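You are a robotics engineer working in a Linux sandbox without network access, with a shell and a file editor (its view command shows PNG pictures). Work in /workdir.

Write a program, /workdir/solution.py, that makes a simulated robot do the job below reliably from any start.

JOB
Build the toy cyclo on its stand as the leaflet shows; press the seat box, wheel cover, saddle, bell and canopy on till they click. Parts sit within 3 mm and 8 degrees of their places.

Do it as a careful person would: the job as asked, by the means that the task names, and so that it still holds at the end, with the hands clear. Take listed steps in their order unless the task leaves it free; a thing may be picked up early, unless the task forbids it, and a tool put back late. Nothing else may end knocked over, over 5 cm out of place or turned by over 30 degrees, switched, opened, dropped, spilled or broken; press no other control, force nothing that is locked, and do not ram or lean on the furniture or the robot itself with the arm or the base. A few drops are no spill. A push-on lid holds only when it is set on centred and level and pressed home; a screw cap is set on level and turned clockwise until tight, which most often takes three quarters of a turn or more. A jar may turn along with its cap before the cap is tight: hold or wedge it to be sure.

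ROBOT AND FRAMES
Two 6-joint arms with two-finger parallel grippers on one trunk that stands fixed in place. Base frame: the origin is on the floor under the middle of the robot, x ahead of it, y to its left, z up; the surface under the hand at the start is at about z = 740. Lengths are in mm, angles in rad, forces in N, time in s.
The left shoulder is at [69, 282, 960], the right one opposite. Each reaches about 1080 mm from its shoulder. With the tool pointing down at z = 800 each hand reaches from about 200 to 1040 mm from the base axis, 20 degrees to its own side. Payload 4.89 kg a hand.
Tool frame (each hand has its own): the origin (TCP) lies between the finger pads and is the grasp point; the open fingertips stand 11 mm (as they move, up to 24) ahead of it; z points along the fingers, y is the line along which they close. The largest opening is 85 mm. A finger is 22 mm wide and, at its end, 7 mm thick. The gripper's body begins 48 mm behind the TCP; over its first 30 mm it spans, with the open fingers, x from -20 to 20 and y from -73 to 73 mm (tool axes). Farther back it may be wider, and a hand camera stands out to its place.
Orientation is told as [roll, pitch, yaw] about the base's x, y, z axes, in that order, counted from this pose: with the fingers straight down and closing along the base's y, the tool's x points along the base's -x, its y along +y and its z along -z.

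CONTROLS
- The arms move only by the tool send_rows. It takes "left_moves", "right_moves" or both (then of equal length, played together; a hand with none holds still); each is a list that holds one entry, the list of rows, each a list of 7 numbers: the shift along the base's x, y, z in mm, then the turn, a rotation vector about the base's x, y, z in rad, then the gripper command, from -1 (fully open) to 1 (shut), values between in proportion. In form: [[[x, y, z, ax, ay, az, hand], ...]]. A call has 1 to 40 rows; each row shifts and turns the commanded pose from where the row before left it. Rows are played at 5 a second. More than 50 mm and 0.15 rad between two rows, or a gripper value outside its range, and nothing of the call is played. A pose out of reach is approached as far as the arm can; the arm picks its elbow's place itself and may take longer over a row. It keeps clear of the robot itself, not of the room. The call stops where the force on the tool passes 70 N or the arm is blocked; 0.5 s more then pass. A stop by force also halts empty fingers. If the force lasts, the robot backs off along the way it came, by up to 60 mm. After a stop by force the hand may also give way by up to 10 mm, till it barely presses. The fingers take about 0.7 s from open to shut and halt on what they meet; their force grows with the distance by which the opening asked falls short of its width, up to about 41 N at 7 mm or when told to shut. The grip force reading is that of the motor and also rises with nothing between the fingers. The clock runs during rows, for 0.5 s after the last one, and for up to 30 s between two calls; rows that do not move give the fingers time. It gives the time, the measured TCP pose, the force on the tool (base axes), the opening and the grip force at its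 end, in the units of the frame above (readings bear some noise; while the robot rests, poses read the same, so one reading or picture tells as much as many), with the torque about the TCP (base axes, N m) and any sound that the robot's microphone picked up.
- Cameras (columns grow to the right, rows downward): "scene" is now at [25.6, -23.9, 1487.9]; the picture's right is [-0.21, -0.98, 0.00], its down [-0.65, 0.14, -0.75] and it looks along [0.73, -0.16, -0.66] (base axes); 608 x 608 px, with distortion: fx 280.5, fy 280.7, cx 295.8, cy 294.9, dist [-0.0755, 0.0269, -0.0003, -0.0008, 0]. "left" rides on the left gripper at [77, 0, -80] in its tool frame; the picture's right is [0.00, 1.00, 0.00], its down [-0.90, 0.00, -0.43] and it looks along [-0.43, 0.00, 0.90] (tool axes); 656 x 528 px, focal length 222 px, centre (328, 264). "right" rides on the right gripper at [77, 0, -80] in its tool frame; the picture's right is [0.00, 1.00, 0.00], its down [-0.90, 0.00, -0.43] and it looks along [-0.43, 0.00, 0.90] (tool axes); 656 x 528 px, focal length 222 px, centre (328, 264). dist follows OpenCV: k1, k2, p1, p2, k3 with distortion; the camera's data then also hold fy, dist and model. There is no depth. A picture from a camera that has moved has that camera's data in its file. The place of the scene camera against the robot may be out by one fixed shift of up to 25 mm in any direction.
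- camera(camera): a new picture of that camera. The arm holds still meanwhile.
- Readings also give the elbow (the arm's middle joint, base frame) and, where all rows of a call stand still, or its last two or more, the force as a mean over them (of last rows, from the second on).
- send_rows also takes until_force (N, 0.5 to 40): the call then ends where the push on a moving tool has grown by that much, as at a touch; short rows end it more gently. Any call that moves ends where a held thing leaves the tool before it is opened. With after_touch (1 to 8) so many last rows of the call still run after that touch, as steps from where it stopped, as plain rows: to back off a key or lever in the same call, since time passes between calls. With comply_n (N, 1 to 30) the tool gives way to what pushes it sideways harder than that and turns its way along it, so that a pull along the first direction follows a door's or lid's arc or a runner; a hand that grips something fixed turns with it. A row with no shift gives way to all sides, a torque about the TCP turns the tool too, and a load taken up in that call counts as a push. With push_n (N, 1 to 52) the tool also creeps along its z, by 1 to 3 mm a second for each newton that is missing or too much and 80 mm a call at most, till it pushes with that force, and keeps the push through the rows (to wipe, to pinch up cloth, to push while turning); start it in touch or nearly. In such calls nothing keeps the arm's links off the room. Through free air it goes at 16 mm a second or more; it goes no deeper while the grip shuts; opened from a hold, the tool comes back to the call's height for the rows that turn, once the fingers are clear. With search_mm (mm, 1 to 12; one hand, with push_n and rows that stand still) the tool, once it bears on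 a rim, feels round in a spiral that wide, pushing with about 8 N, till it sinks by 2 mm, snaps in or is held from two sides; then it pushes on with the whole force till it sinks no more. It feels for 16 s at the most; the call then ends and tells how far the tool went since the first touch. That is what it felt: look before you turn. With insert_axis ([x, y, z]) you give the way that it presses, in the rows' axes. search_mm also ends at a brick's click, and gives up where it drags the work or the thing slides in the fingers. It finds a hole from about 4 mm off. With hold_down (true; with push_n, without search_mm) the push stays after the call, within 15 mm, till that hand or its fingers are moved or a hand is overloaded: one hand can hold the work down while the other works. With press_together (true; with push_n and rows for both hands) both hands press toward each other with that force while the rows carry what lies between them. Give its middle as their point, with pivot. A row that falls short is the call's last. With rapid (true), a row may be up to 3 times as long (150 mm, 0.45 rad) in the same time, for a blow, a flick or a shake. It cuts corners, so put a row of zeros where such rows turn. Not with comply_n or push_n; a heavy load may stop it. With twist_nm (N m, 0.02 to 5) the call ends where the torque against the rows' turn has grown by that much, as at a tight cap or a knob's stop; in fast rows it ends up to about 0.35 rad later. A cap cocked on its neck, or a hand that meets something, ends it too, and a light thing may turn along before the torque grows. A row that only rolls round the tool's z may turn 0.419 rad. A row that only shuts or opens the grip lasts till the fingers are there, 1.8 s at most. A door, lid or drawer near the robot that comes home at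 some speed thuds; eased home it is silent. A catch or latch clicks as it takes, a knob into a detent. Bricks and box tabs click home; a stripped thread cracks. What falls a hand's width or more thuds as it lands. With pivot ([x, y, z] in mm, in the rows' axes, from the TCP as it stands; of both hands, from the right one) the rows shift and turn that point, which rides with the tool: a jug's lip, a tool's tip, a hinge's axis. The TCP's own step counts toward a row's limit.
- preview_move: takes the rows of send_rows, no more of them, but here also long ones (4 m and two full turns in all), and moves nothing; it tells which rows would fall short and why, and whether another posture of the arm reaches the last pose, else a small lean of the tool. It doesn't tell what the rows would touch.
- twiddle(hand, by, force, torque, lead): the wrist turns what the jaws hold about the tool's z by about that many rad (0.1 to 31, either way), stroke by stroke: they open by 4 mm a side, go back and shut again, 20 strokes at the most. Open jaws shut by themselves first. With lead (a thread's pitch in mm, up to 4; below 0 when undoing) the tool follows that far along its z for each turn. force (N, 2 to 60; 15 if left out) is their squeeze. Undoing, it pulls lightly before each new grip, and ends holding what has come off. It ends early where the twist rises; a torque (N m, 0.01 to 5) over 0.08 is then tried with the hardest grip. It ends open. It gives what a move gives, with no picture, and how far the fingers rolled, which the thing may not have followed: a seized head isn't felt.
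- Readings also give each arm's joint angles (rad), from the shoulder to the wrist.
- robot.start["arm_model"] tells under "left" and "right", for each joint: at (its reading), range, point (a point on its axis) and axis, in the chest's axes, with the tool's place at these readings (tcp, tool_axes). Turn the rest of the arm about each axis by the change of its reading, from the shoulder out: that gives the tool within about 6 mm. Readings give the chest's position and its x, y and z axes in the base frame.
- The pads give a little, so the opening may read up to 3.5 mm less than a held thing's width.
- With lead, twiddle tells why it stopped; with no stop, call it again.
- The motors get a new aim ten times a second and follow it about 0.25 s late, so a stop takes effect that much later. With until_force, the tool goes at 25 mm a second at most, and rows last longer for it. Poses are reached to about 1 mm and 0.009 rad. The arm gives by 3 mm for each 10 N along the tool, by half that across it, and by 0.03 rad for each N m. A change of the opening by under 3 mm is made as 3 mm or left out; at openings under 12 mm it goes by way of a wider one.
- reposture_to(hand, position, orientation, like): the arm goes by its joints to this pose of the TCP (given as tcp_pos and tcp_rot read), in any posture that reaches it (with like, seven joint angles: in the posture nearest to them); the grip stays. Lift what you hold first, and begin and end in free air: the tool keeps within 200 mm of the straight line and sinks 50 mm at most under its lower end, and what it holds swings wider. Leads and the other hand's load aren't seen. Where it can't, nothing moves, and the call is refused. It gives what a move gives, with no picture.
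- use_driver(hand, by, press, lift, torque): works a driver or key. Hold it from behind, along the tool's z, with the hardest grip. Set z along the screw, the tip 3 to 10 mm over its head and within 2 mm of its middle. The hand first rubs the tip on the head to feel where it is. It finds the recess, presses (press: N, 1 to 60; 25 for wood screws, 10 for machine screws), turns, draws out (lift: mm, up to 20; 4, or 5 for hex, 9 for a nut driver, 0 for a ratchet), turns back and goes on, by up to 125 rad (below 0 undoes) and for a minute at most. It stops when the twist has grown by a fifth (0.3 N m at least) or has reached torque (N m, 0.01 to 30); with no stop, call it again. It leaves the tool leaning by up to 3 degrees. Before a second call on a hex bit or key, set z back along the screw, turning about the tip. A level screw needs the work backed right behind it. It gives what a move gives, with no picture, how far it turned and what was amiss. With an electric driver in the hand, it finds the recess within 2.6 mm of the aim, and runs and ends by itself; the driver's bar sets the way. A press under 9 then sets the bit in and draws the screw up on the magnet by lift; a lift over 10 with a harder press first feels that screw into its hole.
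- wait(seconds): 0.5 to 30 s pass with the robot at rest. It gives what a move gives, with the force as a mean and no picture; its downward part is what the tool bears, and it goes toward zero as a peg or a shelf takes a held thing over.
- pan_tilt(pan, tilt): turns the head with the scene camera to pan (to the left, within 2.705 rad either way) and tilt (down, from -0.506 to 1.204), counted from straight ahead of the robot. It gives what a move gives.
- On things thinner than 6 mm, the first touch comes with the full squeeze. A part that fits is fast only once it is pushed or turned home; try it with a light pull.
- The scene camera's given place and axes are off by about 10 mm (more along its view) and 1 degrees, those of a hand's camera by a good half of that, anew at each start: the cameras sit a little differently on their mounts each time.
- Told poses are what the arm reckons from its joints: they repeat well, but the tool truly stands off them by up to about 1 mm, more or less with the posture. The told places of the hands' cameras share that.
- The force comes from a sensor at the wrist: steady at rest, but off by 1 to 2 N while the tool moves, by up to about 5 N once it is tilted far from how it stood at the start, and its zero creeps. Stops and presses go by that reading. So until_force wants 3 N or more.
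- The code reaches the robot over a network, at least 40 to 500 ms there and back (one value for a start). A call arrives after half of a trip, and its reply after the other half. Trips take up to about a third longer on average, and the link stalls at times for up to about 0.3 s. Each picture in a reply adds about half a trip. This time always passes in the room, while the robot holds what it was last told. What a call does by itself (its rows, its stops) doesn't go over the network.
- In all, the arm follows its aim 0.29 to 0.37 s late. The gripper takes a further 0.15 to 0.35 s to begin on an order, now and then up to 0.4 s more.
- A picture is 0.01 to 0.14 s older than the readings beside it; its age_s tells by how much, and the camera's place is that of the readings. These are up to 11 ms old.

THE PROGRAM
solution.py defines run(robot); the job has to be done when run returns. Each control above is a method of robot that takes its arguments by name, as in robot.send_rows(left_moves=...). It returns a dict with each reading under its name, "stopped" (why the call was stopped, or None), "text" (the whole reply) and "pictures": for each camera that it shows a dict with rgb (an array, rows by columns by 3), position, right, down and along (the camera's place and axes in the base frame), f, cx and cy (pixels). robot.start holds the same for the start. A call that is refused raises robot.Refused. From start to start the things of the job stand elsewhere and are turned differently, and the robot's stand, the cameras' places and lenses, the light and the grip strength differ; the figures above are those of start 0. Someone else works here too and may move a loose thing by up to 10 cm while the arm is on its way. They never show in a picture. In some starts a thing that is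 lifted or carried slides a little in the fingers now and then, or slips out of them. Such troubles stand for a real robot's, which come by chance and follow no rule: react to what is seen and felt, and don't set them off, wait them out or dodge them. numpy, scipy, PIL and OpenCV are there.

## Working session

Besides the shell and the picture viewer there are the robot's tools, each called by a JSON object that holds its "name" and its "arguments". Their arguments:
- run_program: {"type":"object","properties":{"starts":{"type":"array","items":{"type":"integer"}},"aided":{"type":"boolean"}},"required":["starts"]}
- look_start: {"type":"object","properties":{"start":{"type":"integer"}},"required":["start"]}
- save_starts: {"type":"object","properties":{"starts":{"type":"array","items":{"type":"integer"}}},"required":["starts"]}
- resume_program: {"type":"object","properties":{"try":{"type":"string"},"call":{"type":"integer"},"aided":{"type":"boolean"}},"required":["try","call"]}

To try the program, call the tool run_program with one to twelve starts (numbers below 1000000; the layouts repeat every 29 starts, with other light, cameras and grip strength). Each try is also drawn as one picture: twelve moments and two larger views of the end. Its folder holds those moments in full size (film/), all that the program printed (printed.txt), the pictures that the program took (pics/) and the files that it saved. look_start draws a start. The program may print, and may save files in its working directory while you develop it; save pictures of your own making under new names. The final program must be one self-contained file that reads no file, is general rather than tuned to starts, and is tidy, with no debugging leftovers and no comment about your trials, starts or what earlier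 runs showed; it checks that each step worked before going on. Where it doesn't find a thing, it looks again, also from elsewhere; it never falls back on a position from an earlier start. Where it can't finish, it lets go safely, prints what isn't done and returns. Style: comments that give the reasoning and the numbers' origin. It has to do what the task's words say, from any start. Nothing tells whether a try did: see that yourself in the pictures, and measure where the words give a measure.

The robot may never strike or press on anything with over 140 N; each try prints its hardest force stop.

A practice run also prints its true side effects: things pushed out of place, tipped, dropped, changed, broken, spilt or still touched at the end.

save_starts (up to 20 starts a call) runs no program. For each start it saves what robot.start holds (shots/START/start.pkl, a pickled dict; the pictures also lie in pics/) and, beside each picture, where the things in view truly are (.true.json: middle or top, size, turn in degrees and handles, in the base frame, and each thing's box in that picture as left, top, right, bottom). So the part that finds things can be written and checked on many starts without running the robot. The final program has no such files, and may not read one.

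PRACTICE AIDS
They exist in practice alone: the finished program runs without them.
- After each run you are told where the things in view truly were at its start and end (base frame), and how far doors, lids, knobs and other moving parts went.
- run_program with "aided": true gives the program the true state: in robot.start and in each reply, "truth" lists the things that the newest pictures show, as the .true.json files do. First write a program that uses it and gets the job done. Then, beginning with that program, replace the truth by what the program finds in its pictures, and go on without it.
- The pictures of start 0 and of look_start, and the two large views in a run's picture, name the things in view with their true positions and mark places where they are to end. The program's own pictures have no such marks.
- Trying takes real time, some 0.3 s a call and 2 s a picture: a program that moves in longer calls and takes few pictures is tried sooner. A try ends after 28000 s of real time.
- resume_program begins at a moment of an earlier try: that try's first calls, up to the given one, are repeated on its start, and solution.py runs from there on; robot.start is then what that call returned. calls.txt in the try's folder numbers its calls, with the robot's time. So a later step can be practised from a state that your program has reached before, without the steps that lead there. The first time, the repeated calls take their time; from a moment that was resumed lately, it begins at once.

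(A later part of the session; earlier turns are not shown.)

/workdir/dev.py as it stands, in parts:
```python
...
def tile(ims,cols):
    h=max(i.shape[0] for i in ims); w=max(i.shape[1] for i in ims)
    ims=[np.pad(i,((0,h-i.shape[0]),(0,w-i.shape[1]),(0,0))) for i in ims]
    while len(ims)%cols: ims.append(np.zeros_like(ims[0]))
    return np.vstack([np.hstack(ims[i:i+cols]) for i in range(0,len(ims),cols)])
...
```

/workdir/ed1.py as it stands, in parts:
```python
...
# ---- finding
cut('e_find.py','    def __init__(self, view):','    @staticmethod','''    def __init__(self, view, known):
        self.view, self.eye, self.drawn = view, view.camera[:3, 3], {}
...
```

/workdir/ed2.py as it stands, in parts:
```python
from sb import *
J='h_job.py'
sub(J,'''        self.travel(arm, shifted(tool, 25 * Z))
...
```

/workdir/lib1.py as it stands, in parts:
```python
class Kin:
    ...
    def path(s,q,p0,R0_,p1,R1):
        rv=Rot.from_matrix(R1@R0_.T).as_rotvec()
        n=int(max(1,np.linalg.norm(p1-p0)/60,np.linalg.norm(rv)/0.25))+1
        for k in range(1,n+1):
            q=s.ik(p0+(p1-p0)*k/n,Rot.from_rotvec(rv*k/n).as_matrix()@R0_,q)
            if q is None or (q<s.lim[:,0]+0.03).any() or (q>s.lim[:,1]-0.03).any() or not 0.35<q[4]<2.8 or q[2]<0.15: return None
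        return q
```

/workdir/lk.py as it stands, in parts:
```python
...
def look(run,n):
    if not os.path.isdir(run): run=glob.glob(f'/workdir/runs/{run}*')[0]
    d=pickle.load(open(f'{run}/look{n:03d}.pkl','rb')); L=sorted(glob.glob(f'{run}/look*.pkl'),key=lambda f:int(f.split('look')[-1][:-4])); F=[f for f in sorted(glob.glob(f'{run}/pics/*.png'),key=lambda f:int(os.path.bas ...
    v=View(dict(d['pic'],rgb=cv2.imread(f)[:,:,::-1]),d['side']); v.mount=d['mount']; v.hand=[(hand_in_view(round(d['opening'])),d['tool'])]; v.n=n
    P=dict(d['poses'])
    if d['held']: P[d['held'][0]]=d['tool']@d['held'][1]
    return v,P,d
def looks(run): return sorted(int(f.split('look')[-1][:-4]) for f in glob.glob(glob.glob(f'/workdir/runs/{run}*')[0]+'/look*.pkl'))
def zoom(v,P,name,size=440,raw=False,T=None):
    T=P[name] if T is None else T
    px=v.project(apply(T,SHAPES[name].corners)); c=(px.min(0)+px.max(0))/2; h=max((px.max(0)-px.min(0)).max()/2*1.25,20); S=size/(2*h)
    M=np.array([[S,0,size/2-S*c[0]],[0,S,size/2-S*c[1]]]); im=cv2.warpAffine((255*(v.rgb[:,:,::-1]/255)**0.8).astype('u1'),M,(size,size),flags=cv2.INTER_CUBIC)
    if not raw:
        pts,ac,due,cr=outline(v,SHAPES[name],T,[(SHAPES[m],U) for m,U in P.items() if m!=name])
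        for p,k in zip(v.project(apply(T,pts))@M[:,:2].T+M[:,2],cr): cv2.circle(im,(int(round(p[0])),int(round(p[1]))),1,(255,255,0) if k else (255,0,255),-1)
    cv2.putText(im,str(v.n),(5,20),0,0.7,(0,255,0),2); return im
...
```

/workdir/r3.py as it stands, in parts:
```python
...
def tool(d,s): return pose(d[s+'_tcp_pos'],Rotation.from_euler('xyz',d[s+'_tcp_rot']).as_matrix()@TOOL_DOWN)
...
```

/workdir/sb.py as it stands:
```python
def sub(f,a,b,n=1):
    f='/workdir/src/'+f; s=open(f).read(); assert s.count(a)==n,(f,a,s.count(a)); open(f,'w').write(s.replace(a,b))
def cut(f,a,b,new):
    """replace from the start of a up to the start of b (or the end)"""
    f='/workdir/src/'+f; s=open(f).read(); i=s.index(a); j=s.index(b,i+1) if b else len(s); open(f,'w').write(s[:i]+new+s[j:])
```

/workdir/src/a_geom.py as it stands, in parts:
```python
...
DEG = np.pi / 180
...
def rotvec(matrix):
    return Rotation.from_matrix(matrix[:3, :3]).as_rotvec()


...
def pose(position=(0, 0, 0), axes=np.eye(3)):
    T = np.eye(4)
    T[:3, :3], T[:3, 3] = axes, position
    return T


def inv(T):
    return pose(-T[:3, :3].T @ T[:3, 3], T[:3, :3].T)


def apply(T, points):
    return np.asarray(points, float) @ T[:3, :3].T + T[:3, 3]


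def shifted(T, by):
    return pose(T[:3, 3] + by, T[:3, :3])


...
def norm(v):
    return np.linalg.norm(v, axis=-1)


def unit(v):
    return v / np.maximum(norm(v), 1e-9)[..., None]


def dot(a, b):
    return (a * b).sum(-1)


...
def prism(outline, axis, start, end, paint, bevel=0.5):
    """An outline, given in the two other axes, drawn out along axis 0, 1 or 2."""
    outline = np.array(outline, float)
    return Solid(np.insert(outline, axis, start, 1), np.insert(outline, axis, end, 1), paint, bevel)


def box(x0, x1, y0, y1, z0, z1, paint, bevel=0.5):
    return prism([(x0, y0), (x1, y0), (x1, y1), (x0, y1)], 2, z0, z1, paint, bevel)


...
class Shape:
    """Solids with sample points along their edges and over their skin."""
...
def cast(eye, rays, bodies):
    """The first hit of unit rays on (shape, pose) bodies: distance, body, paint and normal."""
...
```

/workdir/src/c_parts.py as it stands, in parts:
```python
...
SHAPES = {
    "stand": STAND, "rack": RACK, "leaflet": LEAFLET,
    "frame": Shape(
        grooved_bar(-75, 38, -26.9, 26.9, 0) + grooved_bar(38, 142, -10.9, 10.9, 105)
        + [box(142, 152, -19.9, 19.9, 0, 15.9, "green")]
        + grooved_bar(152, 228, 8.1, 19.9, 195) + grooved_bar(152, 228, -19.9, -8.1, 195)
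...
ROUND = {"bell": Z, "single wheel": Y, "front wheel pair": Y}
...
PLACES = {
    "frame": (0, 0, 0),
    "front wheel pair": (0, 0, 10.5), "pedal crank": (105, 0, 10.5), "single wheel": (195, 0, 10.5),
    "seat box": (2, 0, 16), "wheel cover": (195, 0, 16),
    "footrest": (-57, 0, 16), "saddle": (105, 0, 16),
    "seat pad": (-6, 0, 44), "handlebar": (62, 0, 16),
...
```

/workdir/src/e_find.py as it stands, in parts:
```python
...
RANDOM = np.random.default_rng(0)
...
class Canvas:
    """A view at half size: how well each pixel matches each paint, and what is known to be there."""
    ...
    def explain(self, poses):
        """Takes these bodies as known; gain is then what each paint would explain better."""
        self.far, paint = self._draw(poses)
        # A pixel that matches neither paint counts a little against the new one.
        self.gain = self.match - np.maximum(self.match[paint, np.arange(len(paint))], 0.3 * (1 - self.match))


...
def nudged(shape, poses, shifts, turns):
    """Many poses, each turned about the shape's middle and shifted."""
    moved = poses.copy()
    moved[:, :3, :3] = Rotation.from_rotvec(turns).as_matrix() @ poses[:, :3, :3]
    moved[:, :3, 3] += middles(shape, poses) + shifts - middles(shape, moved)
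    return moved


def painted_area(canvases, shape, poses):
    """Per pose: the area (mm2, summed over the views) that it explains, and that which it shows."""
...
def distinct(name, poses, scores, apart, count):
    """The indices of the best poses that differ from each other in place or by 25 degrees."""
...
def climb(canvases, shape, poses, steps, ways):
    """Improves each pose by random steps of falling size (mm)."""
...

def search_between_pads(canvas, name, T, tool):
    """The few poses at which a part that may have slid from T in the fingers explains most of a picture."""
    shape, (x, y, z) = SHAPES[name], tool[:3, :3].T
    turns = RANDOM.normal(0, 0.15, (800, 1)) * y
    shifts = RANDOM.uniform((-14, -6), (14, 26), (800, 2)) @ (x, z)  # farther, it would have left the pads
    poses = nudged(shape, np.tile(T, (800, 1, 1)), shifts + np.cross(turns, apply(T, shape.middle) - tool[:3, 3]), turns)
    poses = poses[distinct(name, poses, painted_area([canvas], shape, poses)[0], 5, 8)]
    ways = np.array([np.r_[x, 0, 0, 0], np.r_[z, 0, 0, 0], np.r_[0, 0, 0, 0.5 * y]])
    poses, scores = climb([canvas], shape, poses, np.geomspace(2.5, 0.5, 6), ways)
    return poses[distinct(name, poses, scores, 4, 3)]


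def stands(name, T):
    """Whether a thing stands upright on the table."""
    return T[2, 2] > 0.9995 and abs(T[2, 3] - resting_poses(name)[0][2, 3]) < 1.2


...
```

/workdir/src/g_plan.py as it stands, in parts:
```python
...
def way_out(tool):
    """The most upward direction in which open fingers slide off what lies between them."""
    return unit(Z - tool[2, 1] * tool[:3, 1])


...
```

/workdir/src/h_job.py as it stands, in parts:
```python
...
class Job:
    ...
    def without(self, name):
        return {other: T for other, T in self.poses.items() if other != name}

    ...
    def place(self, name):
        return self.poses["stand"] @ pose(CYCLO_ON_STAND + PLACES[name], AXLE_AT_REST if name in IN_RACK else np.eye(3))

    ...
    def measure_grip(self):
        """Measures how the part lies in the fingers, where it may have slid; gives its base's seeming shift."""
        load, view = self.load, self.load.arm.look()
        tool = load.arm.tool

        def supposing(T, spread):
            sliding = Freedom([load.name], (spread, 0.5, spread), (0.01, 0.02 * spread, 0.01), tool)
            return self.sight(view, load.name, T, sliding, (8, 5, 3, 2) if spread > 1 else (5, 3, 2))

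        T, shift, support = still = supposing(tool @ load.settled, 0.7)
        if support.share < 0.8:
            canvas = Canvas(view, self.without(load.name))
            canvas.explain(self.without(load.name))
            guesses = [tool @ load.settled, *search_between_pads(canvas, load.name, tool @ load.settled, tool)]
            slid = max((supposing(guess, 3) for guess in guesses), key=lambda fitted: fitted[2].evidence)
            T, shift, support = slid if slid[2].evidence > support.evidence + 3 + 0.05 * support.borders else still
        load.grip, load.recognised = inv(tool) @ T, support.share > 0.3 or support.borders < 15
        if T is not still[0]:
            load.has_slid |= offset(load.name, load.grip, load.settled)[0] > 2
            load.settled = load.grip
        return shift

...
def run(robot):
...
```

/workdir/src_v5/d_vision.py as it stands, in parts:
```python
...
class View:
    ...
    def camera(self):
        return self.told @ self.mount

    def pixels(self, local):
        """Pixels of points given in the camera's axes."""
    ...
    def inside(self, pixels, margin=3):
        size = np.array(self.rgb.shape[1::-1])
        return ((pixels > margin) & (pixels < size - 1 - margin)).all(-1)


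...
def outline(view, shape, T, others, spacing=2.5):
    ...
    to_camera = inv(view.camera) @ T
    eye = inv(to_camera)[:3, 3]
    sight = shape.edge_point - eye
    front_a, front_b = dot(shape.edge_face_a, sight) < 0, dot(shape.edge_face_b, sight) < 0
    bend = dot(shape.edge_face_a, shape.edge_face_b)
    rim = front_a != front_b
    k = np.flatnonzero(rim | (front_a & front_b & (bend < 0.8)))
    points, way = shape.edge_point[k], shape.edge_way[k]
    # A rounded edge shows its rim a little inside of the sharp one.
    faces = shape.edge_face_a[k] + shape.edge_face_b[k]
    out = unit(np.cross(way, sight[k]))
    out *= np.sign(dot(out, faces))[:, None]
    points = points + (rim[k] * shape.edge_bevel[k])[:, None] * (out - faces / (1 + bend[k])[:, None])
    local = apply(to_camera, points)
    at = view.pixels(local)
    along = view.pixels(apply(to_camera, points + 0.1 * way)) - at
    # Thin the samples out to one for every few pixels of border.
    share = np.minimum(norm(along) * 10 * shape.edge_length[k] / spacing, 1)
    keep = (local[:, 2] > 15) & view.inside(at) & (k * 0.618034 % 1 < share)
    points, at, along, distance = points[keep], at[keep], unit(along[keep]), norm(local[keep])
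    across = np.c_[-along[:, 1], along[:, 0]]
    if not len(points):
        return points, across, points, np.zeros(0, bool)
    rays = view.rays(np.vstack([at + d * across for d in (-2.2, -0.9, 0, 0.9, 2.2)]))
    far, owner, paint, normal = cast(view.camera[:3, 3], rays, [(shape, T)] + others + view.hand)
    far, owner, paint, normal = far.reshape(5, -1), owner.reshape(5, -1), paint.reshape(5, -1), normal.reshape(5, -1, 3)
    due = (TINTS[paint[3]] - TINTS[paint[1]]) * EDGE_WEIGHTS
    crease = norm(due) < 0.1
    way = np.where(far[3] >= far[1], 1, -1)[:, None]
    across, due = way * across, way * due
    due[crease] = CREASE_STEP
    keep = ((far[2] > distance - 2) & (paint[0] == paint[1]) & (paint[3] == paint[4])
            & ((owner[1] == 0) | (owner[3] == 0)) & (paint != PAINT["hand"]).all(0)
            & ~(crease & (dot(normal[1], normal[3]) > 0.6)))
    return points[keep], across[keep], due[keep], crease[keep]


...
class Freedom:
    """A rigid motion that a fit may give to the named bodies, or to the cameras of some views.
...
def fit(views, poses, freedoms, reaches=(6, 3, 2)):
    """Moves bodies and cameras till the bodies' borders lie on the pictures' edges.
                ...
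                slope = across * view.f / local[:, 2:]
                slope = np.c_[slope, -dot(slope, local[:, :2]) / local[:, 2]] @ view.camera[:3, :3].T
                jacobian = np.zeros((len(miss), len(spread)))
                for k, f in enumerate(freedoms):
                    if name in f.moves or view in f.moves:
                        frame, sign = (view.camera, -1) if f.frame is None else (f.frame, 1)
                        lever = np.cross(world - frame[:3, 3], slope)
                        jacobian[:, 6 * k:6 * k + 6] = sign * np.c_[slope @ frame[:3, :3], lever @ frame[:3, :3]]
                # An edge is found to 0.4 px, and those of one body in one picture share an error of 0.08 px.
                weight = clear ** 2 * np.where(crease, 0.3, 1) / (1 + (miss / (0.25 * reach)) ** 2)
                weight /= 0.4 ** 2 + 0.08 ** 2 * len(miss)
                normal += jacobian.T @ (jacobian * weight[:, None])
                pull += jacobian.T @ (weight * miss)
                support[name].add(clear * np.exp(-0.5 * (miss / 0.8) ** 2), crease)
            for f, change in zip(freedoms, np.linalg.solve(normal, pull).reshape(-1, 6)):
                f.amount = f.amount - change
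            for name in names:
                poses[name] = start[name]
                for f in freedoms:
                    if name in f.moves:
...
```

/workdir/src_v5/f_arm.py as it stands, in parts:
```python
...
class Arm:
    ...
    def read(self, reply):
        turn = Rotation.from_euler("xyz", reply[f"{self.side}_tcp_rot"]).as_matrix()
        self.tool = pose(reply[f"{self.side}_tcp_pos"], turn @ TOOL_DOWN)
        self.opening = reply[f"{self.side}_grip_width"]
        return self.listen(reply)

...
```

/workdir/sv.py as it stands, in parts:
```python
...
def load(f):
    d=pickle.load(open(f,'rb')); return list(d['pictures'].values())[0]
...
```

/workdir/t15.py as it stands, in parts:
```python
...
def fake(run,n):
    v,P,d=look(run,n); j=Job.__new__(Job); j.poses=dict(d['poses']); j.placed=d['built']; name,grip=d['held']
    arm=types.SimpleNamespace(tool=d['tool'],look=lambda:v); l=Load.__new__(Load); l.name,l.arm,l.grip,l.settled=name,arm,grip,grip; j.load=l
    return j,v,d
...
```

View /workdir/v/a.png

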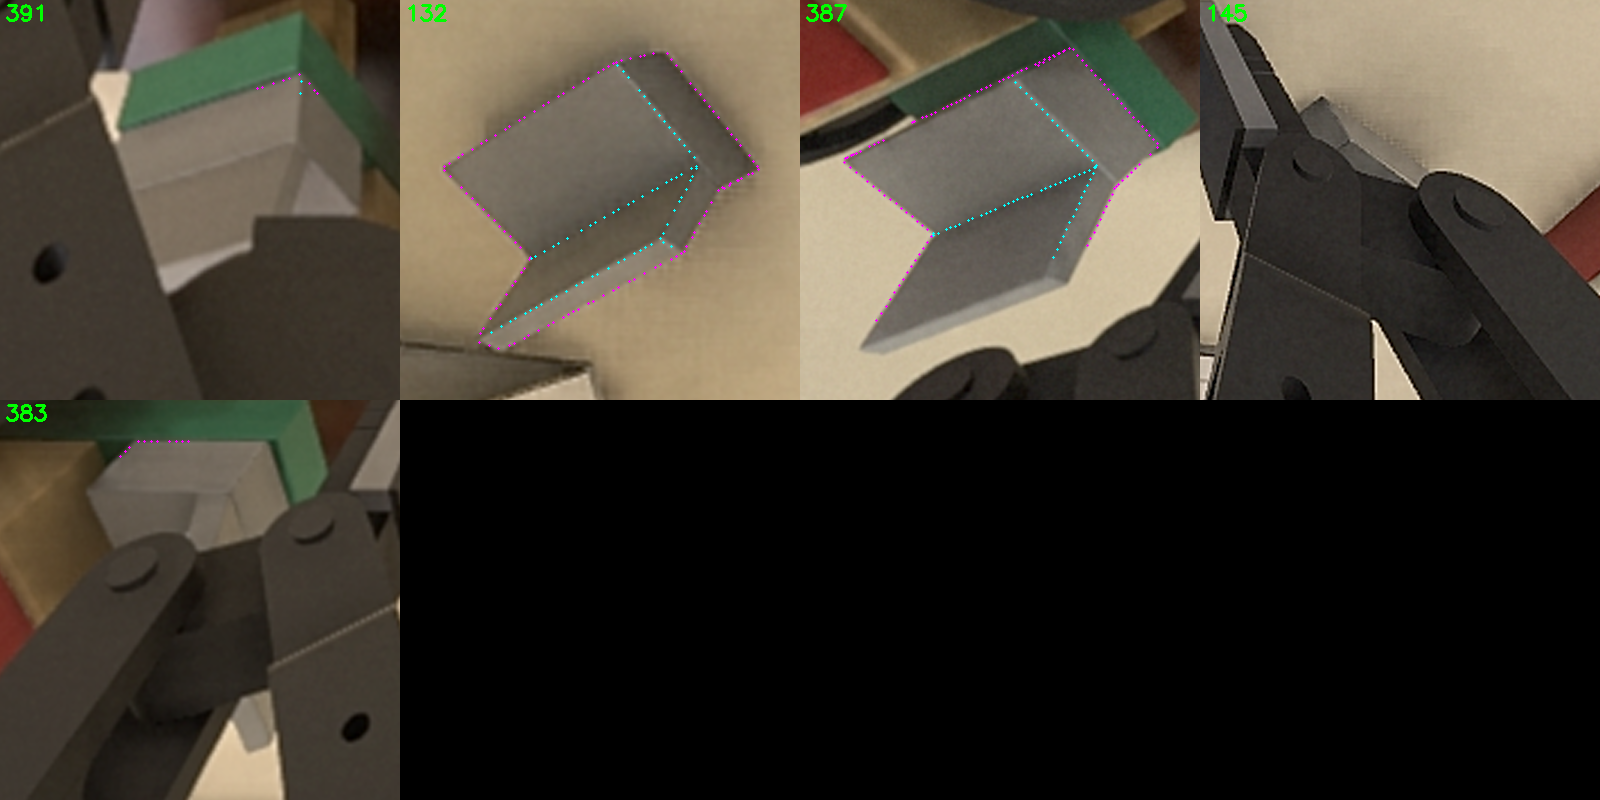

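```bash
cd /workdir && cat > t26.py <<'E'
# sequential offline measure_grip against truth; env P=part, V=verbose
from t15 import *
import multiprocessing as mp
def one(run):
    rows=[]; L=None; D=glob.glob(f'runs/{run}*')[0]
    for n in looks(run):
        d=pickle.load(open(D+f'/look{n:03d}.pkl','rb'))
        if not d['held']: L=None; continue
        name=d['held'][0]
        if name not in os.environ.get('P',name) or (name=='canopy' and 'canopy' in d['built']): continue
        j,v,d=fake(run,n)
        if L is None: L=j.load; L.has_slid=False; k=0
        L.arm=j.load.arm; j.load=L; s0=L.settled; k+=1
        fits=[]; sg=j.sight
        def sight(*a): r=sg(*a); fits.append(r); return r
        j.sight=sight; shift=j.measure_grip(); m=SHAPES[name].middle; t=d['truth'][{'frame':'cyclo frame'}.get(name,name)]
        st=j.poses['stand'][:3,3]; true_st=np.array([round((st[0]-20)/50)*50+20,round((st[1]-22)/50)*50+22,740])
        p=j.place(name)[:3,3]; e=(apply(L.pose,m)-(apply(shift,p)-p)-st)-(np.array(t['centre'])-true_st)
        tilt=np.degrees(np.arccos(min(1,L.pose[2,2]))); et=0 if name in ROUND and name!='bell' else tilt-t['tilt']
        rows.append((name,norm(e[:2]),e[2],et,f"{run[-2:]} {n:3d} {name:16s} #{k} err {e.round(1)!s:18s} tilt {tilt:.1f}/{t['tilt']} {'SLID' if L.settled is not s0 else '    '} {'' if L.recognised else 'UNREC'} "+' '.join(f"{f[2].share:.2f}/{f[2].evidence:.0f}" for f in fits)+f" of {fits[0][2].borders:.0f}"))
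    return rows
if __name__=='__main__':
    runs=sys.argv[1:] or [os.path.basename(r) for r in sorted(glob.glob('runs/015_*')+glob.glob('runs/020_*'))]
    with mp.Pool(2) as p: rows=sum(p.map(one,runs,1),[])
    for r in rows:
        if r[1]>2 or abs(r[2])>2 or abs(r[3])>2 or 'UNREC' in r[4] or os.environ.get('V'): print(r[4])
    for n in PLACES:
        a=np.array([r[1:4] for r in rows if r[0]==n])
        if len(a): print(f"{n:17s} n {len(a):3d} rms xy/z/tilt",np.sqrt((a**2).mean(0)).round(2),'max',abs(a).max(0).round(1))
E
export OMP_NUM_THREADS=1 OPENBLAS_NUM_THREADS=1; time python3 t26.py
```

```text
32 314 bell             #1 err [ 0.5  2.  -5.1]   tilt 8.1/2 SLID  0.15/-7 0.16/-8 0.25/-5 0.45/2 0.51/4 of 27
32 317 bell             #2 err [-0.7  2.5 -5.4]   tilt 7.2/2       0.60/7 0.61/7 0.52/4 0.62/8 0.50/4 of 36
32 319 bell             #3 err [ 0.2  2.6 -4.3]   tilt 5.5/3       0.54/6 0.53/5 0.30/-4 0.38/-1 0.38/-1 of 41
36 307 bell             #1 err [-1.9  1.1  1.4]   tilt 0.1/0       0.82/13 of 32
51 170 wheel cover      #1 err [ 0.9 -0.9 -2.1]   tilt 1.1/1 SLID  0.22/-24 0.73/50 0.74/52 0.74/52 0.74/52 of 137
51 173 wheel cover      #2 err [ 1.1 -1.2 -2.5]   tilt 0.1/2       0.74/56 0.74/57 0.73/55 0.74/57 0.74/56 of 139
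51 308 handlebar        #1 err [ 2.   0.5 -1.9]   tilt 0.6/0 SLID  0.48/16 0.78/48 0.79/50 0.42/-2 0.71/41 of 132
60 211 footrest         #1 err [-0.4 -0.5  3. ]   tilt 3.9/3       0.80/43 of 80
60 214 footrest         #2 err [-0.3 -0.6  1.9]   tilt 3.5/7       0.95/35 of 81
60 216 footrest         #3 err [-0.1 -0.1  1.3]   tilt 0.5/3       0.94/34 of 81
60 221 footrest         #4 err [-0.2  0.6  0.9]   tilt 0.2/3       0.96/36 of 81
60 224 footrest         #5 err [-0.1  1.1  1.4]   tilt 0.4/3       0.95/35 of 81
60 229 footrest         #6 err [0.1 0.5 1.1]      tilt 0.1/4       0.93/32 of 80
60 232 footrest         #7 err [-0.5  0.7  1.4]   tilt 0.1/4       0.95/34 of 81
60 237 footrest         #8 err [-0.1  0.7  1.3]   tilt 0.4/4       0.95/34 of 81
60 240 footrest         #9 err [0.  0.5 1.5]      tilt 0.2/4       0.94/33 of 81
60 245 footrest         #10 err [-0.2  1.   2.7]   tilt 2.4/5 SLID  0.65/37 0.75/48 0.05/-25 0.03/-28 0.82/24 of 82
60 248 footrest         #11 err [-0.3  1.   3.2]   tilt 0.2/7       0.90/61 of 82
60 253 footrest         #12 err [-0.5  1.1  3.1]   tilt 0.1/7       0.89/60 of 82
60 256 footrest         #13 err [0.2 0.2 3.3]      tilt 0.1/7       0.90/61 of 82
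60 264 footrest         #14 err [-0.8 -0.2  3.2]   tilt 0.3/8       0.72/46 0.72/46 0.76/40 0.79/41 0.62/5 of 82
60 284 footrest         #2 err [ 0.1 -0.1  0.1]   tilt 3.1/1 SLID UNREC 0.28/7 0.28/24 0.11/-18 0.16/5 0.04/-45 of 51
60 290 footrest         #3 err [ 0.8 -2.2  1.5]   tilt 0.5/5       0.60/1 0.63/6 0.15/-44 0.14/-45 0.56/-14 of 52
60 369 seat pad         #1 err [  0.2   7.2 -12.8] tilt 8.9/0 SLID  0.79/-4 0.83/-2 0.04/-38 0.69/1 0.42/-11 of 13
60 372 seat pad         #2 err [ 0.3  1.5 -4.9]   tilt 7.5/15 SLID  0.55/-3 0.73/3 0.43/-8 0.40/-12 0.45/-8 of 56
60 376 seat pad         #4 err [-0.1  1.1 -1.3]   tilt 1.0/3       0.82/13 of 46
62 249 seat pad         #1 err [  0.1   8.4 -18.4] tilt 25.6/0 SLID  0.50/-2 0.80/5 0.34/-17 0.71/30 0.61/-1 of 13
62 252 seat pad         #2 err [ -0.2   4.3 -10.3] tilt 25.6/1 SLID  0.27/-15 0.58/12 0.66/-2 0.09/-20 0.58/11 of 115
64 244 single wheel     #1 err [-0.4 -0.6  2.9]   tilt 0.9/14       0.62/13 0.70/17 0.53/7 0.62/13 0.67/15 of 62
64 247 single wheel     #2 err [-0.2  0.2  2.9]   tilt 0.5/13       0.41/1 0.41/0 0.33/-2 0.45/3 0.22/-10 of 55
64 464 single wheel     #1 err [ 2.3 -0.6  1.6]   tilt 1.3/14       0.58/12 0.61/15 0.51/7 0.44/2 0.10/-16 of 69
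64 467 single wheel     #2 err [1.4 0.1 2.4]      tilt 0.4/15       0.39/-1 0.45/3 0.42/0 0.45/3 0.15/-8 of 60
67 232 footrest         #2 err [-0.3  1.6 -2.1]   tilt 5.4/11 SLID  0.28/8 0.36/20 0.31/-38 0.69/24 0.82/36 of 76
67 234 footrest         #3 err [ 0.4  3.1 -3.8]   tilt 6.8/9 SLID  0.51/23 0.64/34 0.44/-21 0.05/-15 0.07/-25 of 96
67 316 seat pad         #1 err [-1.   2.  -2.7]   tilt 3.2/0 SLID  0.80/-7 0.89/-2 0.26/-27 0.53/-7 0.84/13 of 10
67 319 seat pad         #2 err [-1.1  1.2 -1.5]   tilt 3.1/0       0.80/12 of 49
frame             n  20 rms xy/z/tilt [0.42 0.25 0.29] max [0.7 0.5 0.6]
front wheel pair  n  20 rms xy/z/tilt [0.75 0.41 0.  ] max [1.7 0.9 0. ]
pedal crank       n  20 rms xy/z/tilt [0.73 0.47 0.66] max [1.5 1.2 1.4]
single wheel      n  27 rms xy/z/tilt [0.94 1.03 0.  ] max [2.4 2.9 0. ]
seat box          n  22 rms xy/z/tilt [0.76 0.58 0.53] max [1.3 1.1 1.3]
wheel cover       n  30 rms xy/z/tilt [0.84 0.94 0.61] max [1.6 2.5 1.9]
footrest          n  38 rms xy/z/tilt [0.99 1.61 3.12] max [3.1 3.8 7.7]
saddle            n  29 rms xy/z/tilt [0.84 0.73 0.86] max [1.6 1.9 1.8]
seat pad          n  18 rms xy/z/tilt [2.97 5.99 8.9 ] max [ 8.4 18.4 25.6]
handlebar         n  16 rms xy/z/tilt [1.14 0.74 0.51] max [2.1 1.9 0.8]
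bell              n  15 rms xy/z/tilt [1.47 2.32 2.21] max [2.6 5.4 6.1]
backrest          n  15 rms xy/z/tilt [0.98 0.6  0.56] max [1.8 1.1 1.3]
canopy            n  11 rms xy/z/tilt [0.84 0.42 0.41] max [1.4 0.7 0.7]
real	3m47.039s
user	6m38.530s
sys	0m8.980s
```

```bash
cd /workdir && python3 - <<'E'
from sb import *
cut('d_vision.py','    # A rounded edge shows its rim','    far, owner, paint, normal = cast(','''    local = apply(to_camera, points)
    at = view.pixels(local)
    along = view.pixels(apply(to_camera, points + 0.1 * way)) - at
    # A rounded edge shows its rim a little inside of the sharp one.
    faces = shape.edge_face_a[k] + shape.edge_face_b[k]
    out = unit(np.cross(way, sight[k]))
    out *= np.sign(dot(out, faces))[:, None]
    points = points + (rim[k] * shape.edge_bevel[k])[:, None] * (out - faces / (1 + bend[k])[:, None])
    # Thin the samples out to one for every few pixels of border.
    share = np.minimum(norm(along) * 10 * shape.edge_length[k] / spacing, 1)
    keep = (local[:, 2] > 15) & view.inside(at) & (k * 0.618034 % 1 < share)
    points, at, along, distance = points[keep], at[keep], unit(along[keep]), norm(local[keep])
    across = np.c_[-along[:, 1], along[:, 0]]
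    if not len(points):
        return points, across, points, np.zeros(0, bool)
    rays = view.rays(np.vstack([at + d * across for d in (-2.2, -0.9, 0, 0.9, 2.2)]))
''')
E
export OMP_NUM_THREADS=1 OPENBLAS_NUM_THREADS=1; time python3 t26.py
```

```text
32 314 bell             #1 err [ 0.9  0.8 -3.1]   tilt 2.7/2 SLID  0.15/-7 0.16/-8 0.27/-4 0.35/-2 0.56/5 of 27
32 317 bell             #2 err [ 0.2  1.2 -4. ]   tilt 3.6/2       0.53/4 0.61/7 0.52/4 0.60/7 0.61/7 of 33
32 319 bell             #3 err [ 0.8  1.5 -2.5]   tilt 8.3/3 SLID  0.36/-1 0.44/2 0.37/-1 0.42/1 0.51/4 of 39
36 307 bell             #1 err [-1.8  1.1  1.3]   tilt 0.1/0       0.82/13 of 32
40 189 footrest         #2 err [-0.5 15.8  7.5]   tilt 26.5/0 SLID  0.72/27 0.73/23 0.02/9 0.05/-2 0.72/33 of 69
51 170 wheel cover      #1 err [ 0.9 -0.9 -2.1]   tilt 1.2/1 SLID  0.22/-24 0.73/50 0.74/52 0.74/52 0.74/52 of 137
51 173 wheel cover      #2 err [ 1.3 -1.1 -2.5]   tilt 0.1/2       0.74/56 0.74/57 0.74/56 0.73/54 0.74/57 of 139
51 308 handlebar        #1 err [ 2.2  0.5 -2. ]   tilt 0.7/0 SLID  0.48/17 0.74/48 0.74/49 0.39/-5 0.68/40 of 147
51 311 handlebar        #2 err [ 2.   0.3 -1.4]   tilt 0.5/0       0.70/44 0.73/46 0.57/22 0.68/39 0.28/-14 of 143
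60  97 pedal crank      #1 err [0.1 1.  3.1]      tilt 0.5/1       0.50/13 0.55/21 0.52/17 0.56/22 0.49/11 of 116
60 211 footrest         #1 err [-0.4 -0.5  3. ]   tilt 3.9/3       0.81/44 of 80
60 214 footrest         #2 err [-0.3 -0.6  1.9]   tilt 3.5/7       0.95/35 of 81
60 216 footrest         #3 err [-0.1 -0.1  1.3]   tilt 0.5/3       0.94/34 of 81
60 221 footrest         #4 err [-0.2  0.6  0.9]   tilt 0.2/3       0.96/36 of 81
60 224 footrest         #5 err [-0.1  1.1  1.4]   tilt 0.4/3       0.95/35 of 81
60 229 footrest         #6 err [0.1 0.5 1.1]      tilt 0.1/4       0.92/32 of 81
60 232 footrest         #7 err [-0.5  0.7  1.5]   tilt 0.1/4       0.95/34 of 81
60 237 footrest         #8 err [-0.1  0.7  1.4]   tilt 0.4/4       0.95/34 of 81
60 240 footrest         #9 err [0.1 0.5 1.5]      tilt 0.2/4       0.94/33 of 81
60 245 footrest         #10 err [-0.2  1.   2.7]   tilt 2.4/5 SLID  0.65/37 0.75/48 0.83/25 0.03/-11 0.85/27 of 82
60 248 footrest         #11 err [-0.3  1.   3.2]   tilt 0.2/7       0.90/61 of 82
60 253 footrest         #12 err [-0.5  1.1  3.1]   tilt 0.2/7       0.89/60 of 82
60 256 footrest         #13 err [0.1 0.3 3.4]      tilt 0.1/7       0.90/61 of 82
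60 264 footrest         #14 err [-0.7 -0.2  3.1]   tilt 0.3/8       0.72/46 0.72/46 0.38/30 0.70/41 0.77/40 of 82
60 284 footrest         #2 err [ 0.1 -0.2  0.2]   tilt 3.1/1 SLID UNREC 0.26/6 0.27/24 0.09/-28 0.15/5 0.03/-29 of 49
60 290 footrest         #3 err [ 0.1 -1.9  0.5]   tilt 2.0/5 SLID  0.58/-1 0.63/6 0.13/-44 0.22/-43 0.54/-18 of 52
64 244 single wheel     #1 err [-0.2 -0.6  3. ]   tilt 0.9/14       0.59/15 0.69/20 0.41/1 0.60/15 0.48/6 of 79
64 247 single wheel     #2 err [-0.2  0.1  3. ]   tilt 0.3/13       0.45/4 0.46/5 0.44/3 0.43/2 0.29/-4 of 75
64 464 single wheel     #1 err [ 2.3 -0.7  1.8]   tilt 1.3/14       0.58/15 0.60/17 0.55/12 0.44/3 0.13/-18 of 83
64 467 single wheel     #2 err [1.7 0.1 2.5]      tilt 0.4/15       0.46/4 0.49/6 0.21/-8 0.43/2 0.44/3 of 67
67 229 footrest         #1 err [-1.2 -0.3  2.3]   tilt 0.4/2       0.56/-1 0.56/-1 0.16/-61 0.18/-59 0.15/-62 of 82
67 232 footrest         #2 err [-0.9 -1.3  2.1]   tilt 6.9/11       0.51/31 0.50/14 0.39/-11 0.05/-36 0.08/-14 of 91
frame             n  20 rms xy/z/tilt [0.42 0.25 0.3 ] max [0.7 0.5 0.6]
front wheel pair  n  20 rms xy/z/tilt [0.79 0.57 0.  ] max [1.7 1.3 0. ]
pedal crank       n  20 rms xy/z/tilt [0.75 0.83 0.67] max [1.5 3.1 1.4]
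single wheel      n  27 rms xy/z/tilt [0.96 1.07 0.  ] max [2.4 3.  0. ]
seat box          n  22 rms xy/z/tilt [0.87 0.56 0.5 ] max [1.5 1.  1.3]
wheel cover       n  30 rms xy/z/tilt [0.84 0.95 0.61] max [1.7 2.5 1.9]
footrest          n  38 rms xy/z/tilt [2.69 1.94 5.24] max [15.8  7.5 26.5]
saddle            n  29 rms xy/z/tilt [0.88 0.67 0.65] max [1.6 1.9 1.8]
seat pad          n  18 rms xy/z/tilt [0.63 0.38 0.49] max [1.2 0.7 1. ]
handlebar         n  16 rms xy/z/tilt [1.17 0.79 0.48] max [2.2 2.  0.7]
bell              n  15 rms xy/z/tilt [1.16 1.61 1.49] max [2.1 4.  5.3]
backrest          n  15 rms xy/z/tilt [0.96 0.52 0.44] max [1.5 1.5 0.8]
canopy            n  11 rms xy/z/tilt [0.83 0.46 0.41] max [1.4 0.7 0.7]
real	3m42.438s
user	6m41.453s
sys	0m8.864s
```

```bash
cd /workdir && python3 - <<'E'
from sb import *
sub('d_vision.py','''                # An edge is found to 0.4 px, and those of one body in one picture share an error of 0.08 px.
                weight = clear ** 2 * np.where(crease, 0.3, 1) / (1 + (miss / (0.25 * reach)) ** 2)
                weight /= 0.4 ** 2 + 0.08 ** 2 * len(miss)
''','''                # An edge is found to 0.4 px; those of one body in one picture share an error of 0.06 px and 0.07 mm.
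                weight = clear ** 2 * np.where(crease, 0.3, 1) / (1 + (miss / (0.25 * reach)) ** 2)
                weight /= 0.4 ** 2 + (0.06 ** 2 + (0.07 * view.f[0] / local[:, 2]) ** 2) * len(miss)
''')
cut('e_find.py','def search_between_pads','def stands','''def search_between_pads(canvas, name, T, tool, down):
    """The few poses at which a part that may have slid from T in the fingers explains most of a picture."""
    shape, (x, y, z) = SHAPES[name], tool[:3, :3].T
    sunk = np.array([shifted(T, by * down) for by in np.arange(2, 26, 0.5)])  # farther, it would have left the pads
    turns = RANDOM.normal(0, 0.12, (600, 1)) * y
    shifts = RANDOM.uniform((-12, -6), (12, 26), (600, 2)) @ (np.cross(y, down), down)
    poses = nudged(shape, np.tile(T, (600, 1, 1)), shifts + np.cross(turns, apply(T, shape.middle) - tool[:3, 3]), turns)
    poses = poses[distinct(name, poses, painted_area([canvas], shape, poses)[0], 5, 8)]
    ways = np.array([np.r_[x, 0, 0, 0], np.r_[z, 0, 0, 0], np.r_[0, 0, 0, 0.5 * y]])
    poses, scores = climb([canvas], shape, poses, np.geomspace(2.5, 0.5, 6), ways)
    return [*sunk[distinct(name, sunk, painted_area([canvas], shape, sunk)[0], 3, 2)], *poses[distinct(name, poses, scores, 4, 2)]]


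''')
cut('h_job.py','''        tool = load.arm.tool

        def supposing''','        load.grip, load.recognised =','''        tool, down = load.arm.tool, -way_out(load.arm.tool)
        settled = tool @ load.settled

        def supposing(T, spread):
            sliding = Freedom([load.name], (spread, 0.5, spread), (0.01, 0.005 + 0.007 * spread, 0.01), tool)
            return self.sight(view, load.name, T, sliding, (8, 5, 3, 2) if spread > 1 else (5, 3, 2))

        def merit(fitted):
            """Parts slide down; seldom do they go aside by more than 2 mm or turn by more than 2 degrees."""
            slide = fitted[0] @ inv(settled)
            aside = (apply(slide, tool[:3, 3]) - tool[:3, 3]) @ np.cross(tool[:3, 1], down)
            odd = np.log1p(np.square((aside / 2, norm(rotvec(slide)) / (2 * DEG)))).sum()
            return fitted[2].evidence - 0.08 * odd * fitted[2].borders

        T, shift, support = still = supposing(settled, 0.7)
        if support.share < 0.8:
            canvas = Canvas(view, self.without(load.name))
            canvas.explain(self.without(load.name))
            guesses = [settled, *search_between_pads(canvas, load.name, settled, tool, down)]
            slid = max((supposing(guess, 3) for guess in guesses), key=merit)
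            T, shift, support = slid if merit(slid) > merit(still) + 3 + 0.05 * support.borders else still
''')
E
export OMP_NUM_THREADS=1 OPENBLAS_NUM_THREADS=1; time python3 t26.py
```

```text
32 314 bell             #1 err [-3.5  7.4  4.8]   tilt 0.3/2      UNREC 0.19/-6 0.12/-9 0.28/-4 0.16/-9 0.20/-7 0.42/1 of 28
32 317 bell             #2 err [-0.9  2.9 -6.6]   tilt 0.9/2 SLID  0.16/-7 0.18/-7 0.36/-1 0.57/6 0.54/5 0.57/6 of 30
32 319 bell             #3 err [-1.2  3.2 -5.7]   tilt 1.5/3       0.31/-4 0.38/-1 0.31/-4 0.28/-6 0.30/-3 0.27/-5 of 40
51 170 wheel cover      #1 err [ 0.9 -1.  -2.2]   tilt 0.8/1 SLID  0.10/-43 0.71/49 0.74/53 0.71/48 0.72/49 0.74/52 of 138
51 173 wheel cover      #2 err [ 1.2 -1.2 -2.5]   tilt 0.2/2       0.75/59 0.74/56 0.75/58 0.75/59 0.12/-33 0.71/52 of 140
60 211 footrest         #1 err [-0.7 -0.8  1.1]   tilt 0.6/3 SLID  0.77/19 0.88/25 0.89/24 0.89/25 0.32/-19 0.82/31 of 77
60 214 footrest         #2 err [-0.3 -1.1  1.3]   tilt 3.6/7       0.87/29 of 81
60 216 footrest         #3 err [-0.1 -0.4  0.8]   tilt 0.4/3       0.95/36 of 81
60 221 footrest         #4 err [-0.2  0.2  0.3]   tilt 0.2/3       0.88/30 of 81
60 224 footrest         #5 err [-0.2  0.7  0.8]   tilt 0.2/3       0.94/35 of 81
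60 229 footrest         #6 err [0.  0.2 0.6]      tilt 0.1/4       0.93/34 of 81
60 232 footrest         #7 err [-0.6  0.4  0.8]   tilt 0.1/4       0.92/33 of 81
60 237 footrest         #8 err [-0.2  0.4  0.8]   tilt 0.5/4       0.96/35 of 81
60 240 footrest         #9 err [-0.   0.2  0.9]   tilt 0.1/4       0.94/34 of 81
60 245 footrest         #10 err [-0.2  0.8  2.3]   tilt 2.0/5 SLID  0.65/8 0.76/40 0.87/25 0.45/-9 0.01/-17 0.83/25 of 81
60 248 footrest         #11 err [-0.2  0.9  2.9]   tilt 0.4/7       0.91/56 of 82
60 253 footrest         #12 err [-0.4  0.9  2.8]   tilt 0.4/7       0.90/55 of 82
60 256 footrest         #13 err [0.1 0.2 3.2]      tilt 0.4/7       0.91/55 of 82
60 264 footrest         #14 err [-0.5  0.   2.9]   tilt 0.5/8       0.73/43 0.73/46 0.73/46 0.74/14 0.38/-14 0.44/-11 of 82
60 290 footrest         #3 err [ 0.  -1.8  0.4]   tilt 2.2/5 SLID  0.56/-7 0.70/15 0.58/5 0.56/4 0.22/-55 0.42/-24 of 50
64  62 front wheel pair #2 err [0.6 0.9 0.2]      tilt 0.4/29      UNREC 0.30/-57 0.34/-40 0.32/-50 0.33/-45 0.33/-44 0.38/-22 of 407
64 244 single wheel     #1 err [-0.3 -0.6  3.1]   tilt 0.6/14       0.56/13 0.65/16 0.63/15 0.61/14 0.49/6 0.50/7 of 77
64 247 single wheel     #2 err [-0.2  0.2  2.9]   tilt 0.5/13       0.44/3 0.45/4 0.41/1 0.42/1 0.42/2 0.13/-13 of 72
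64 464 single wheel     #1 err [ 2.2 -1.   2. ]   tilt 0.8/14       0.56/13 0.60/16 0.61/17 0.60/16 0.48/5 0.47/5 of 84
64 467 single wheel     #2 err [ 1.7 -0.2  2.5]   tilt 0.2/15       0.38/-1 0.45/4 0.47/5 0.48/5 0.15/-10 0.28/-4 of 75
67 232 footrest         #2 err [-0.2  0.1  0.4]   tilt 8.2/11 SLID  0.34/13 0.56/27 0.04/-31 0.03/-36 0.08/-41 0.07/-26 of 85
67 234 footrest         #3 err [-0.   0.5  0.3]   tilt 6.2/9       0.65/44 0.69/48 0.47/-12 0.02/-21 0.40/-39 0.33/-29 of 92
frame             n  20 rms xy/z/tilt [0.43 0.25 0.34] max [0.7 0.5 0.6]
front wheel pair  n  20 rms xy/z/tilt [0.77 0.44 0.  ] max [1.7 0.9 0. ]
pedal crank       n  20 rms xy/z/tilt [0.74 0.39 0.7 ] max [1.5 0.8 1.4]
single wheel      n  27 rms xy/z/tilt [0.93 1.07 0.  ] max [2.5 3.1 0. ]
seat box          n  22 rms xy/z/tilt [0.7  0.54 0.39] max [1.1 1.1 0.8]
wheel cover       n  30 rms xy/z/tilt [0.86 0.95 0.58] max [1.7 2.5 1.8]
footrest          n  38 rms xy/z/tilt [0.74 1.17 2.94] max [1.8 3.2 7.5]
saddle            n  29 rms xy/z/tilt [0.89 0.66 0.67] max [1.7 1.9 1.8]
seat pad          n  18 rms xy/z/tilt [0.68 0.35 0.43] max [1.3 0.8 0.9]
handlebar         n  16 rms xy/z/tilt [1.01 0.58 0.45] max [1.6 1.1 0.8]
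bell              n  15 rms xy/z/tilt [2.62 2.64 0.75] max [8.2 6.6 1.7]
backrest          n  15 rms xy/z/tilt [0.88 0.57 0.5 ] max [1.3 1.  0.9]
canopy            n  11 rms xy/z/tilt [0.75 0.46 0.41] max [1.4 0.7 0.8]
real	4m7.778s
user	7m38.830s
sys	0m8.757s
```

```bash
cd /workdir && cat > t27.py <<'E'
from lk import *
data=[]
for r in sorted(glob.glob('runs/015_*')+glob.glob('runs/020_*')):
    run=os.path.basename(r); c=[]
    for n in looks(run):
        d=pickle.load(open(r+f'/look{n:03d}.pkl','rb'))
        if 'footrest' not in d['poses'] or (d['held'] and d['held'][0]=='footrest'): continue
        cam=np.array(d['pic']['position']); T=d['poses']['footrest']; e=apply(inv(T),cam)-(0,0,20)
        if norm(e)<190 and unit(apply(T,(0,0,20))-cam)@d['pic']['along']>0.75: c.append((norm(e),n))
    for dist,n in sorted(c)[:5]:
        v,P,d=look(run,n); P={k:T for k,T in P.items() if norm(T[:3,3]-P['footrest'][:3,3])<250}
        fr=Freedom(['footrest'],(1.5,1.5,0.5),(0.004,0.004,0.03),P['footrest']); Q,s=fit([v],P,[fr],(5,3,2))
        if s['footrest'].borders>50: data.append((v,Q)); print(run,n,round(dist),apply(inv(P['footrest']),v.camera[:3,3]).round(),round(s['footrest'].share,2),s['footrest'].borders)
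def make(p):
    a,t,xb,top,bv=p; a*=DEG; z1=top-t*np.sin(a); x1=xb-(z1-15.9)*np.tan(a)
    o=[(xb,15.9),(xb+t/np.cos(a),15.9),(x1+t*np.cos(a),top),(x1,z1)]
    return Shape([box(-15.9,15.9,-26.8,26.8,0,15.9,'grey',bv),prism(o,1,-26.8,26.8,'grey',bv)]),o
def score(sh):
    SHAPES['footrest']=sh; tot=0
    for v,P in data:
        fr=Freedom(['footrest'],(0.7,0.7,0.4),(0.004,0.004,0.01),P['footrest']); s=fit([v],P,[fr],(3,2))[1]['footrest']; tot+=s.evidence
    return tot
print('now',score(SHAPES['footrest']))
p=np.array([20,6,-16,40,0.5]); best=score(make(p)[0]); print(p,best)
for step in ((2,0.6,0.6,0.6,0.3),(1,0.3,0.3,0.3,0.2)):
  for rep in range(2):
    for k in range(5):
        for sg in (1,-1):
            q=p.copy(); q[k]+=sg*step[k]; s=score(make(q)[0])
            if s>best: best,p=s,q; print(p,round(best),np.round(make(p)[1],1).tolist(),flush=True); break
E
export OMP_NUM_THREADS=1 OPENBLAS_NUM_THREADS=1; time python3 t27.py
```

```text
015_start32 204 114 [-79.   2. 115.] 0.72 109.0
015_start32 216 171 [-78.   2. 184.] 0.95 102.0
015_start32 201 172 [-79.   1. 185.] 0.67 102.0
015_start36 178 113 [-75.   5.  96.] 0.7 118.0
015_start36 191 171 [-75.   4. 167.] 0.94 103.0
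015_start36 175 172 [-75.   5. 168.] 0.69 102.0
015_start36 272 178 [125.  -4. 139.] 0.97 84.0
015_start36 336 181 [ -4.   1. 199.] 0.64 121.0
015_start40 181 120 [-114.   -3.   75.] 0.88 119.0
015_start40 271 128 [-23.   6. 142.] 0.71 131.0
015_start40 268 137 [-23.   4. 151.] 0.76 124.0
015_start40 194 162 [-113.   -2.  146.] 0.98 93.0
015_start40 178 163 [-114.   -3.  145.] 0.92 96.0
015_start51 201 113 [-81.  -1. 113.] 0.7 120.0
015_start51 198 172 [-81.  -1. 183.] 0.62 97.0
015_start51 215 172 [-81.   0. 183.] 0.95 97.0
015_start51 355 174 [  5.  -2. 203.] 0.67 117.0
015_start51 292 180 [132.   2. 156.] 0.93 78.0
020_start59 179 114 [-71.   3. 108.] 0.72 123.0
020_start59 192 172 [-73.   3. 177.] 0.95 99.0
020_start59 176 173 [-71.   4. 179.] 0.58 99.0
020_start59 317 174 [ 15.   3. 199.] 0.62 125.0
020_start60 207 113 [-78.   1. 110.] 0.83 123.0
020_start60 300 114 [-78.   1. 111.] 0.84 122.0
020_start60 274 114 [ 77.  -2. 112.] 0.23 156.0
020_start60 36 117 [-14.   4. 143.] 0.81 120.0
020_start60 297 171 [-77.   2. 181.] 0.79 102.0
020_start62 178 114 [-74.   0.  99.] 0.61 94.0
020_start62 175 172 [-74.  -1. 168.] 0.61 103.0
020_start62 193 172 [-73.   2. 169.] 0.96 108.0
020_start62 252 185 [125.  -1. 147.] 0.94 77.0
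020_start67 224 112 [ 71.   8. 110.] 0.78 157.0
020_start67 221 172 [ 70.   7. 180.] 0.69 108.0
020_start67 383 173 [  9.  -7. 195.] 0.66 124.0
020_start67 241 180 [ 67.  10. 189.] 0.81 79.0
020_start67 319 181 [129.   9. 149.] 0.93 78.0
020_start68 179 114 [ 79.  -1. 106.] 0.86 194.0
020_start68 176 171 [ 79.  -0. 174.] 0.75 109.0
020_start68 191 172 [ 79.   2. 175.] 0.84 82.0
now 2054.6450983893346
[ 20.    6.  -16.   40.    0.5] 1574.4744777120243
[ 20.    5.4 -16.   40.    0.5] 1691 [[-16.0, 15.9], [-10.3, 15.9], [-19.0, 40.0], [-24.1, 38.2]]
[ 20.    5.4 -16.   40.    0.8] 1695 [[-16.0, 15.9], [-10.3, 15.9], [-19.0, 40.0], [-24.1, 38.2]]
[ 20.    5.4 -15.7  40.    0.8] 1740 [[-15.7, 15.9], [-10.0, 15.9], [-18.7, 40.0], [-23.8, 38.2]]
[ 20.    5.4 -15.7  40.    0.6] 1761 [[-15.7, 15.9], [-10.0, 15.9], [-18.7, 40.0], [-23.8, 38.2]]
[ 21.    5.4 -15.7  40.    0.6] 1824 [[-15.7, 15.9], [-9.9, 15.9], [-19.2, 40.0], [-24.2, 38.1]]
[ 21.    5.4 -15.4  40.    0.6] 1929 [[-15.4, 15.9], [-9.6, 15.9], [-18.9, 40.0], [-23.9, 38.1]]
[ 21.    5.4 -15.4  40.    0.4] 1941 [[-15.4, 15.9], [-9.6, 15.9], [-18.9, 40.0], [-23.9, 38.1]]
real	0m21.739s
user	0m20.940s
sys	0m0.744s
```

```bash
cd /workdir && python3 - <<'E'
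s=open('t27.py').read()
s=s.replace("; print(run,n,round(dist)","; 0 and print(run,n,round(dist)")
s=s[:s.index('def make')]+'''
held=[]
for run in ('015_start32','015_start36','015_start40','015_start51','020_start59','020_start62','020_start68'):
    r=glob.glob(f'runs/{run}*')[0]
    for n in looks(run):
        d=pickle.load(open(r+f'/look{n:03d}.pkl','rb'))
        if d['held'] and d['held'][0]=='footrest':
            v,P,d=look(run,n); held.append((v,{k:T for k,T in P.items() if norm(T[:3,3]-P['footrest'][:3,3])<250}))
data+=held; print(len(data),len(held))
def make(p):
    o=[(p[0],p[7]),(p[1],p[7]),(p[2],p[3]),(p[4],p[5])]
    return Shape([box(-p[6],p[6],-p[8],p[8],0,p[7],'grey',p[10]),prism(o,1,-p[9],p[9],'grey',p[11])])
def score(sh):
    SHAPES['footrest']=sh; tot=0
    for v,P in data:
        fr=Freedom(['footrest'],(0.7,0.7,0.5),(0.006,0.006,0.01),P['footrest']); s=fit([v],P,[fr],(3,2))[1]['footrest']; tot+=s.evidence
    return tot
p=np.array([-15.8,-9.1,-19.4,40.3,-23.8,37.5,15.9,15.9,26.8,26.8,0.5,0.5]); best=score(make(p)); print(p,best)
for step in (0.6,0.3,0.3,0.15):
    for k in range(len(p)):
        for sg in (1,-1):
            q=p.copy(); q[k]+=sg*step
            if q[10:].min()<0: continue
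            s=score(make(q))
            if s>best: best,p=s,q; print(p,round(best),flush=True); break
'''
open('t27.py','w').write(s)
E
export OMP_NUM_THREADS=1 OPENBLAS_NUM_THREADS=1; time python3 t27.py
cat > t24.py <<'E'
from lk import *
ims=[]
for run,n in (('020_start60',211),('020_start60',36),('015_start40',181),('020_start68',179),('015_start40',271),('015_start36',272)):
    v,P,d=look(run,n); ims.append(zoom(v,P,'footrest',size=520,raw=True))
cv2.imwrite('v/a.png',tile(ims,3))
E
rm -f v/a.png; python3 t24.py
```

```text
53 14
[-15.8  -9.1 -19.4  40.3 -23.8  37.5  15.9  15.9  26.8  26.8   0.5   0.5] 2488.506031848208
[-15.8  -9.1 -19.1  40.3 -23.8  37.5  15.9  15.9  26.8  26.8   0.5   0.5] 2508
[-15.8  -9.1 -19.1  40.  -23.8  37.5  15.9  15.9  26.8  26.8   0.5   0.5] 2543
[-15.8  -9.1 -19.1  40.  -23.8  37.8  15.9  15.9  26.8  26.8   0.5   0.5] 2597
[-15.8  -9.1 -19.1  39.7 -23.8  37.8  15.9  15.9  26.8  26.8   0.5   0.5] 2621
[-15.65  -9.1  -19.1   39.7  -23.8   37.8   15.9   15.9   26.8   26.8    0.5    0.5 ] 2629
[-15.65  -8.95 -19.1   39.7  -23.8   37.8   15.9   15.9   26.8   26.8    0.5    0.5 ] 2638
[-15.65  -8.95 -19.1   39.55 -23.8   37.8   15.9   15.9   26.8   26.8    0.5    0.5 ] 2649
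real	1m17.286s
user	1m16.311s
sys	0m0.912s
```

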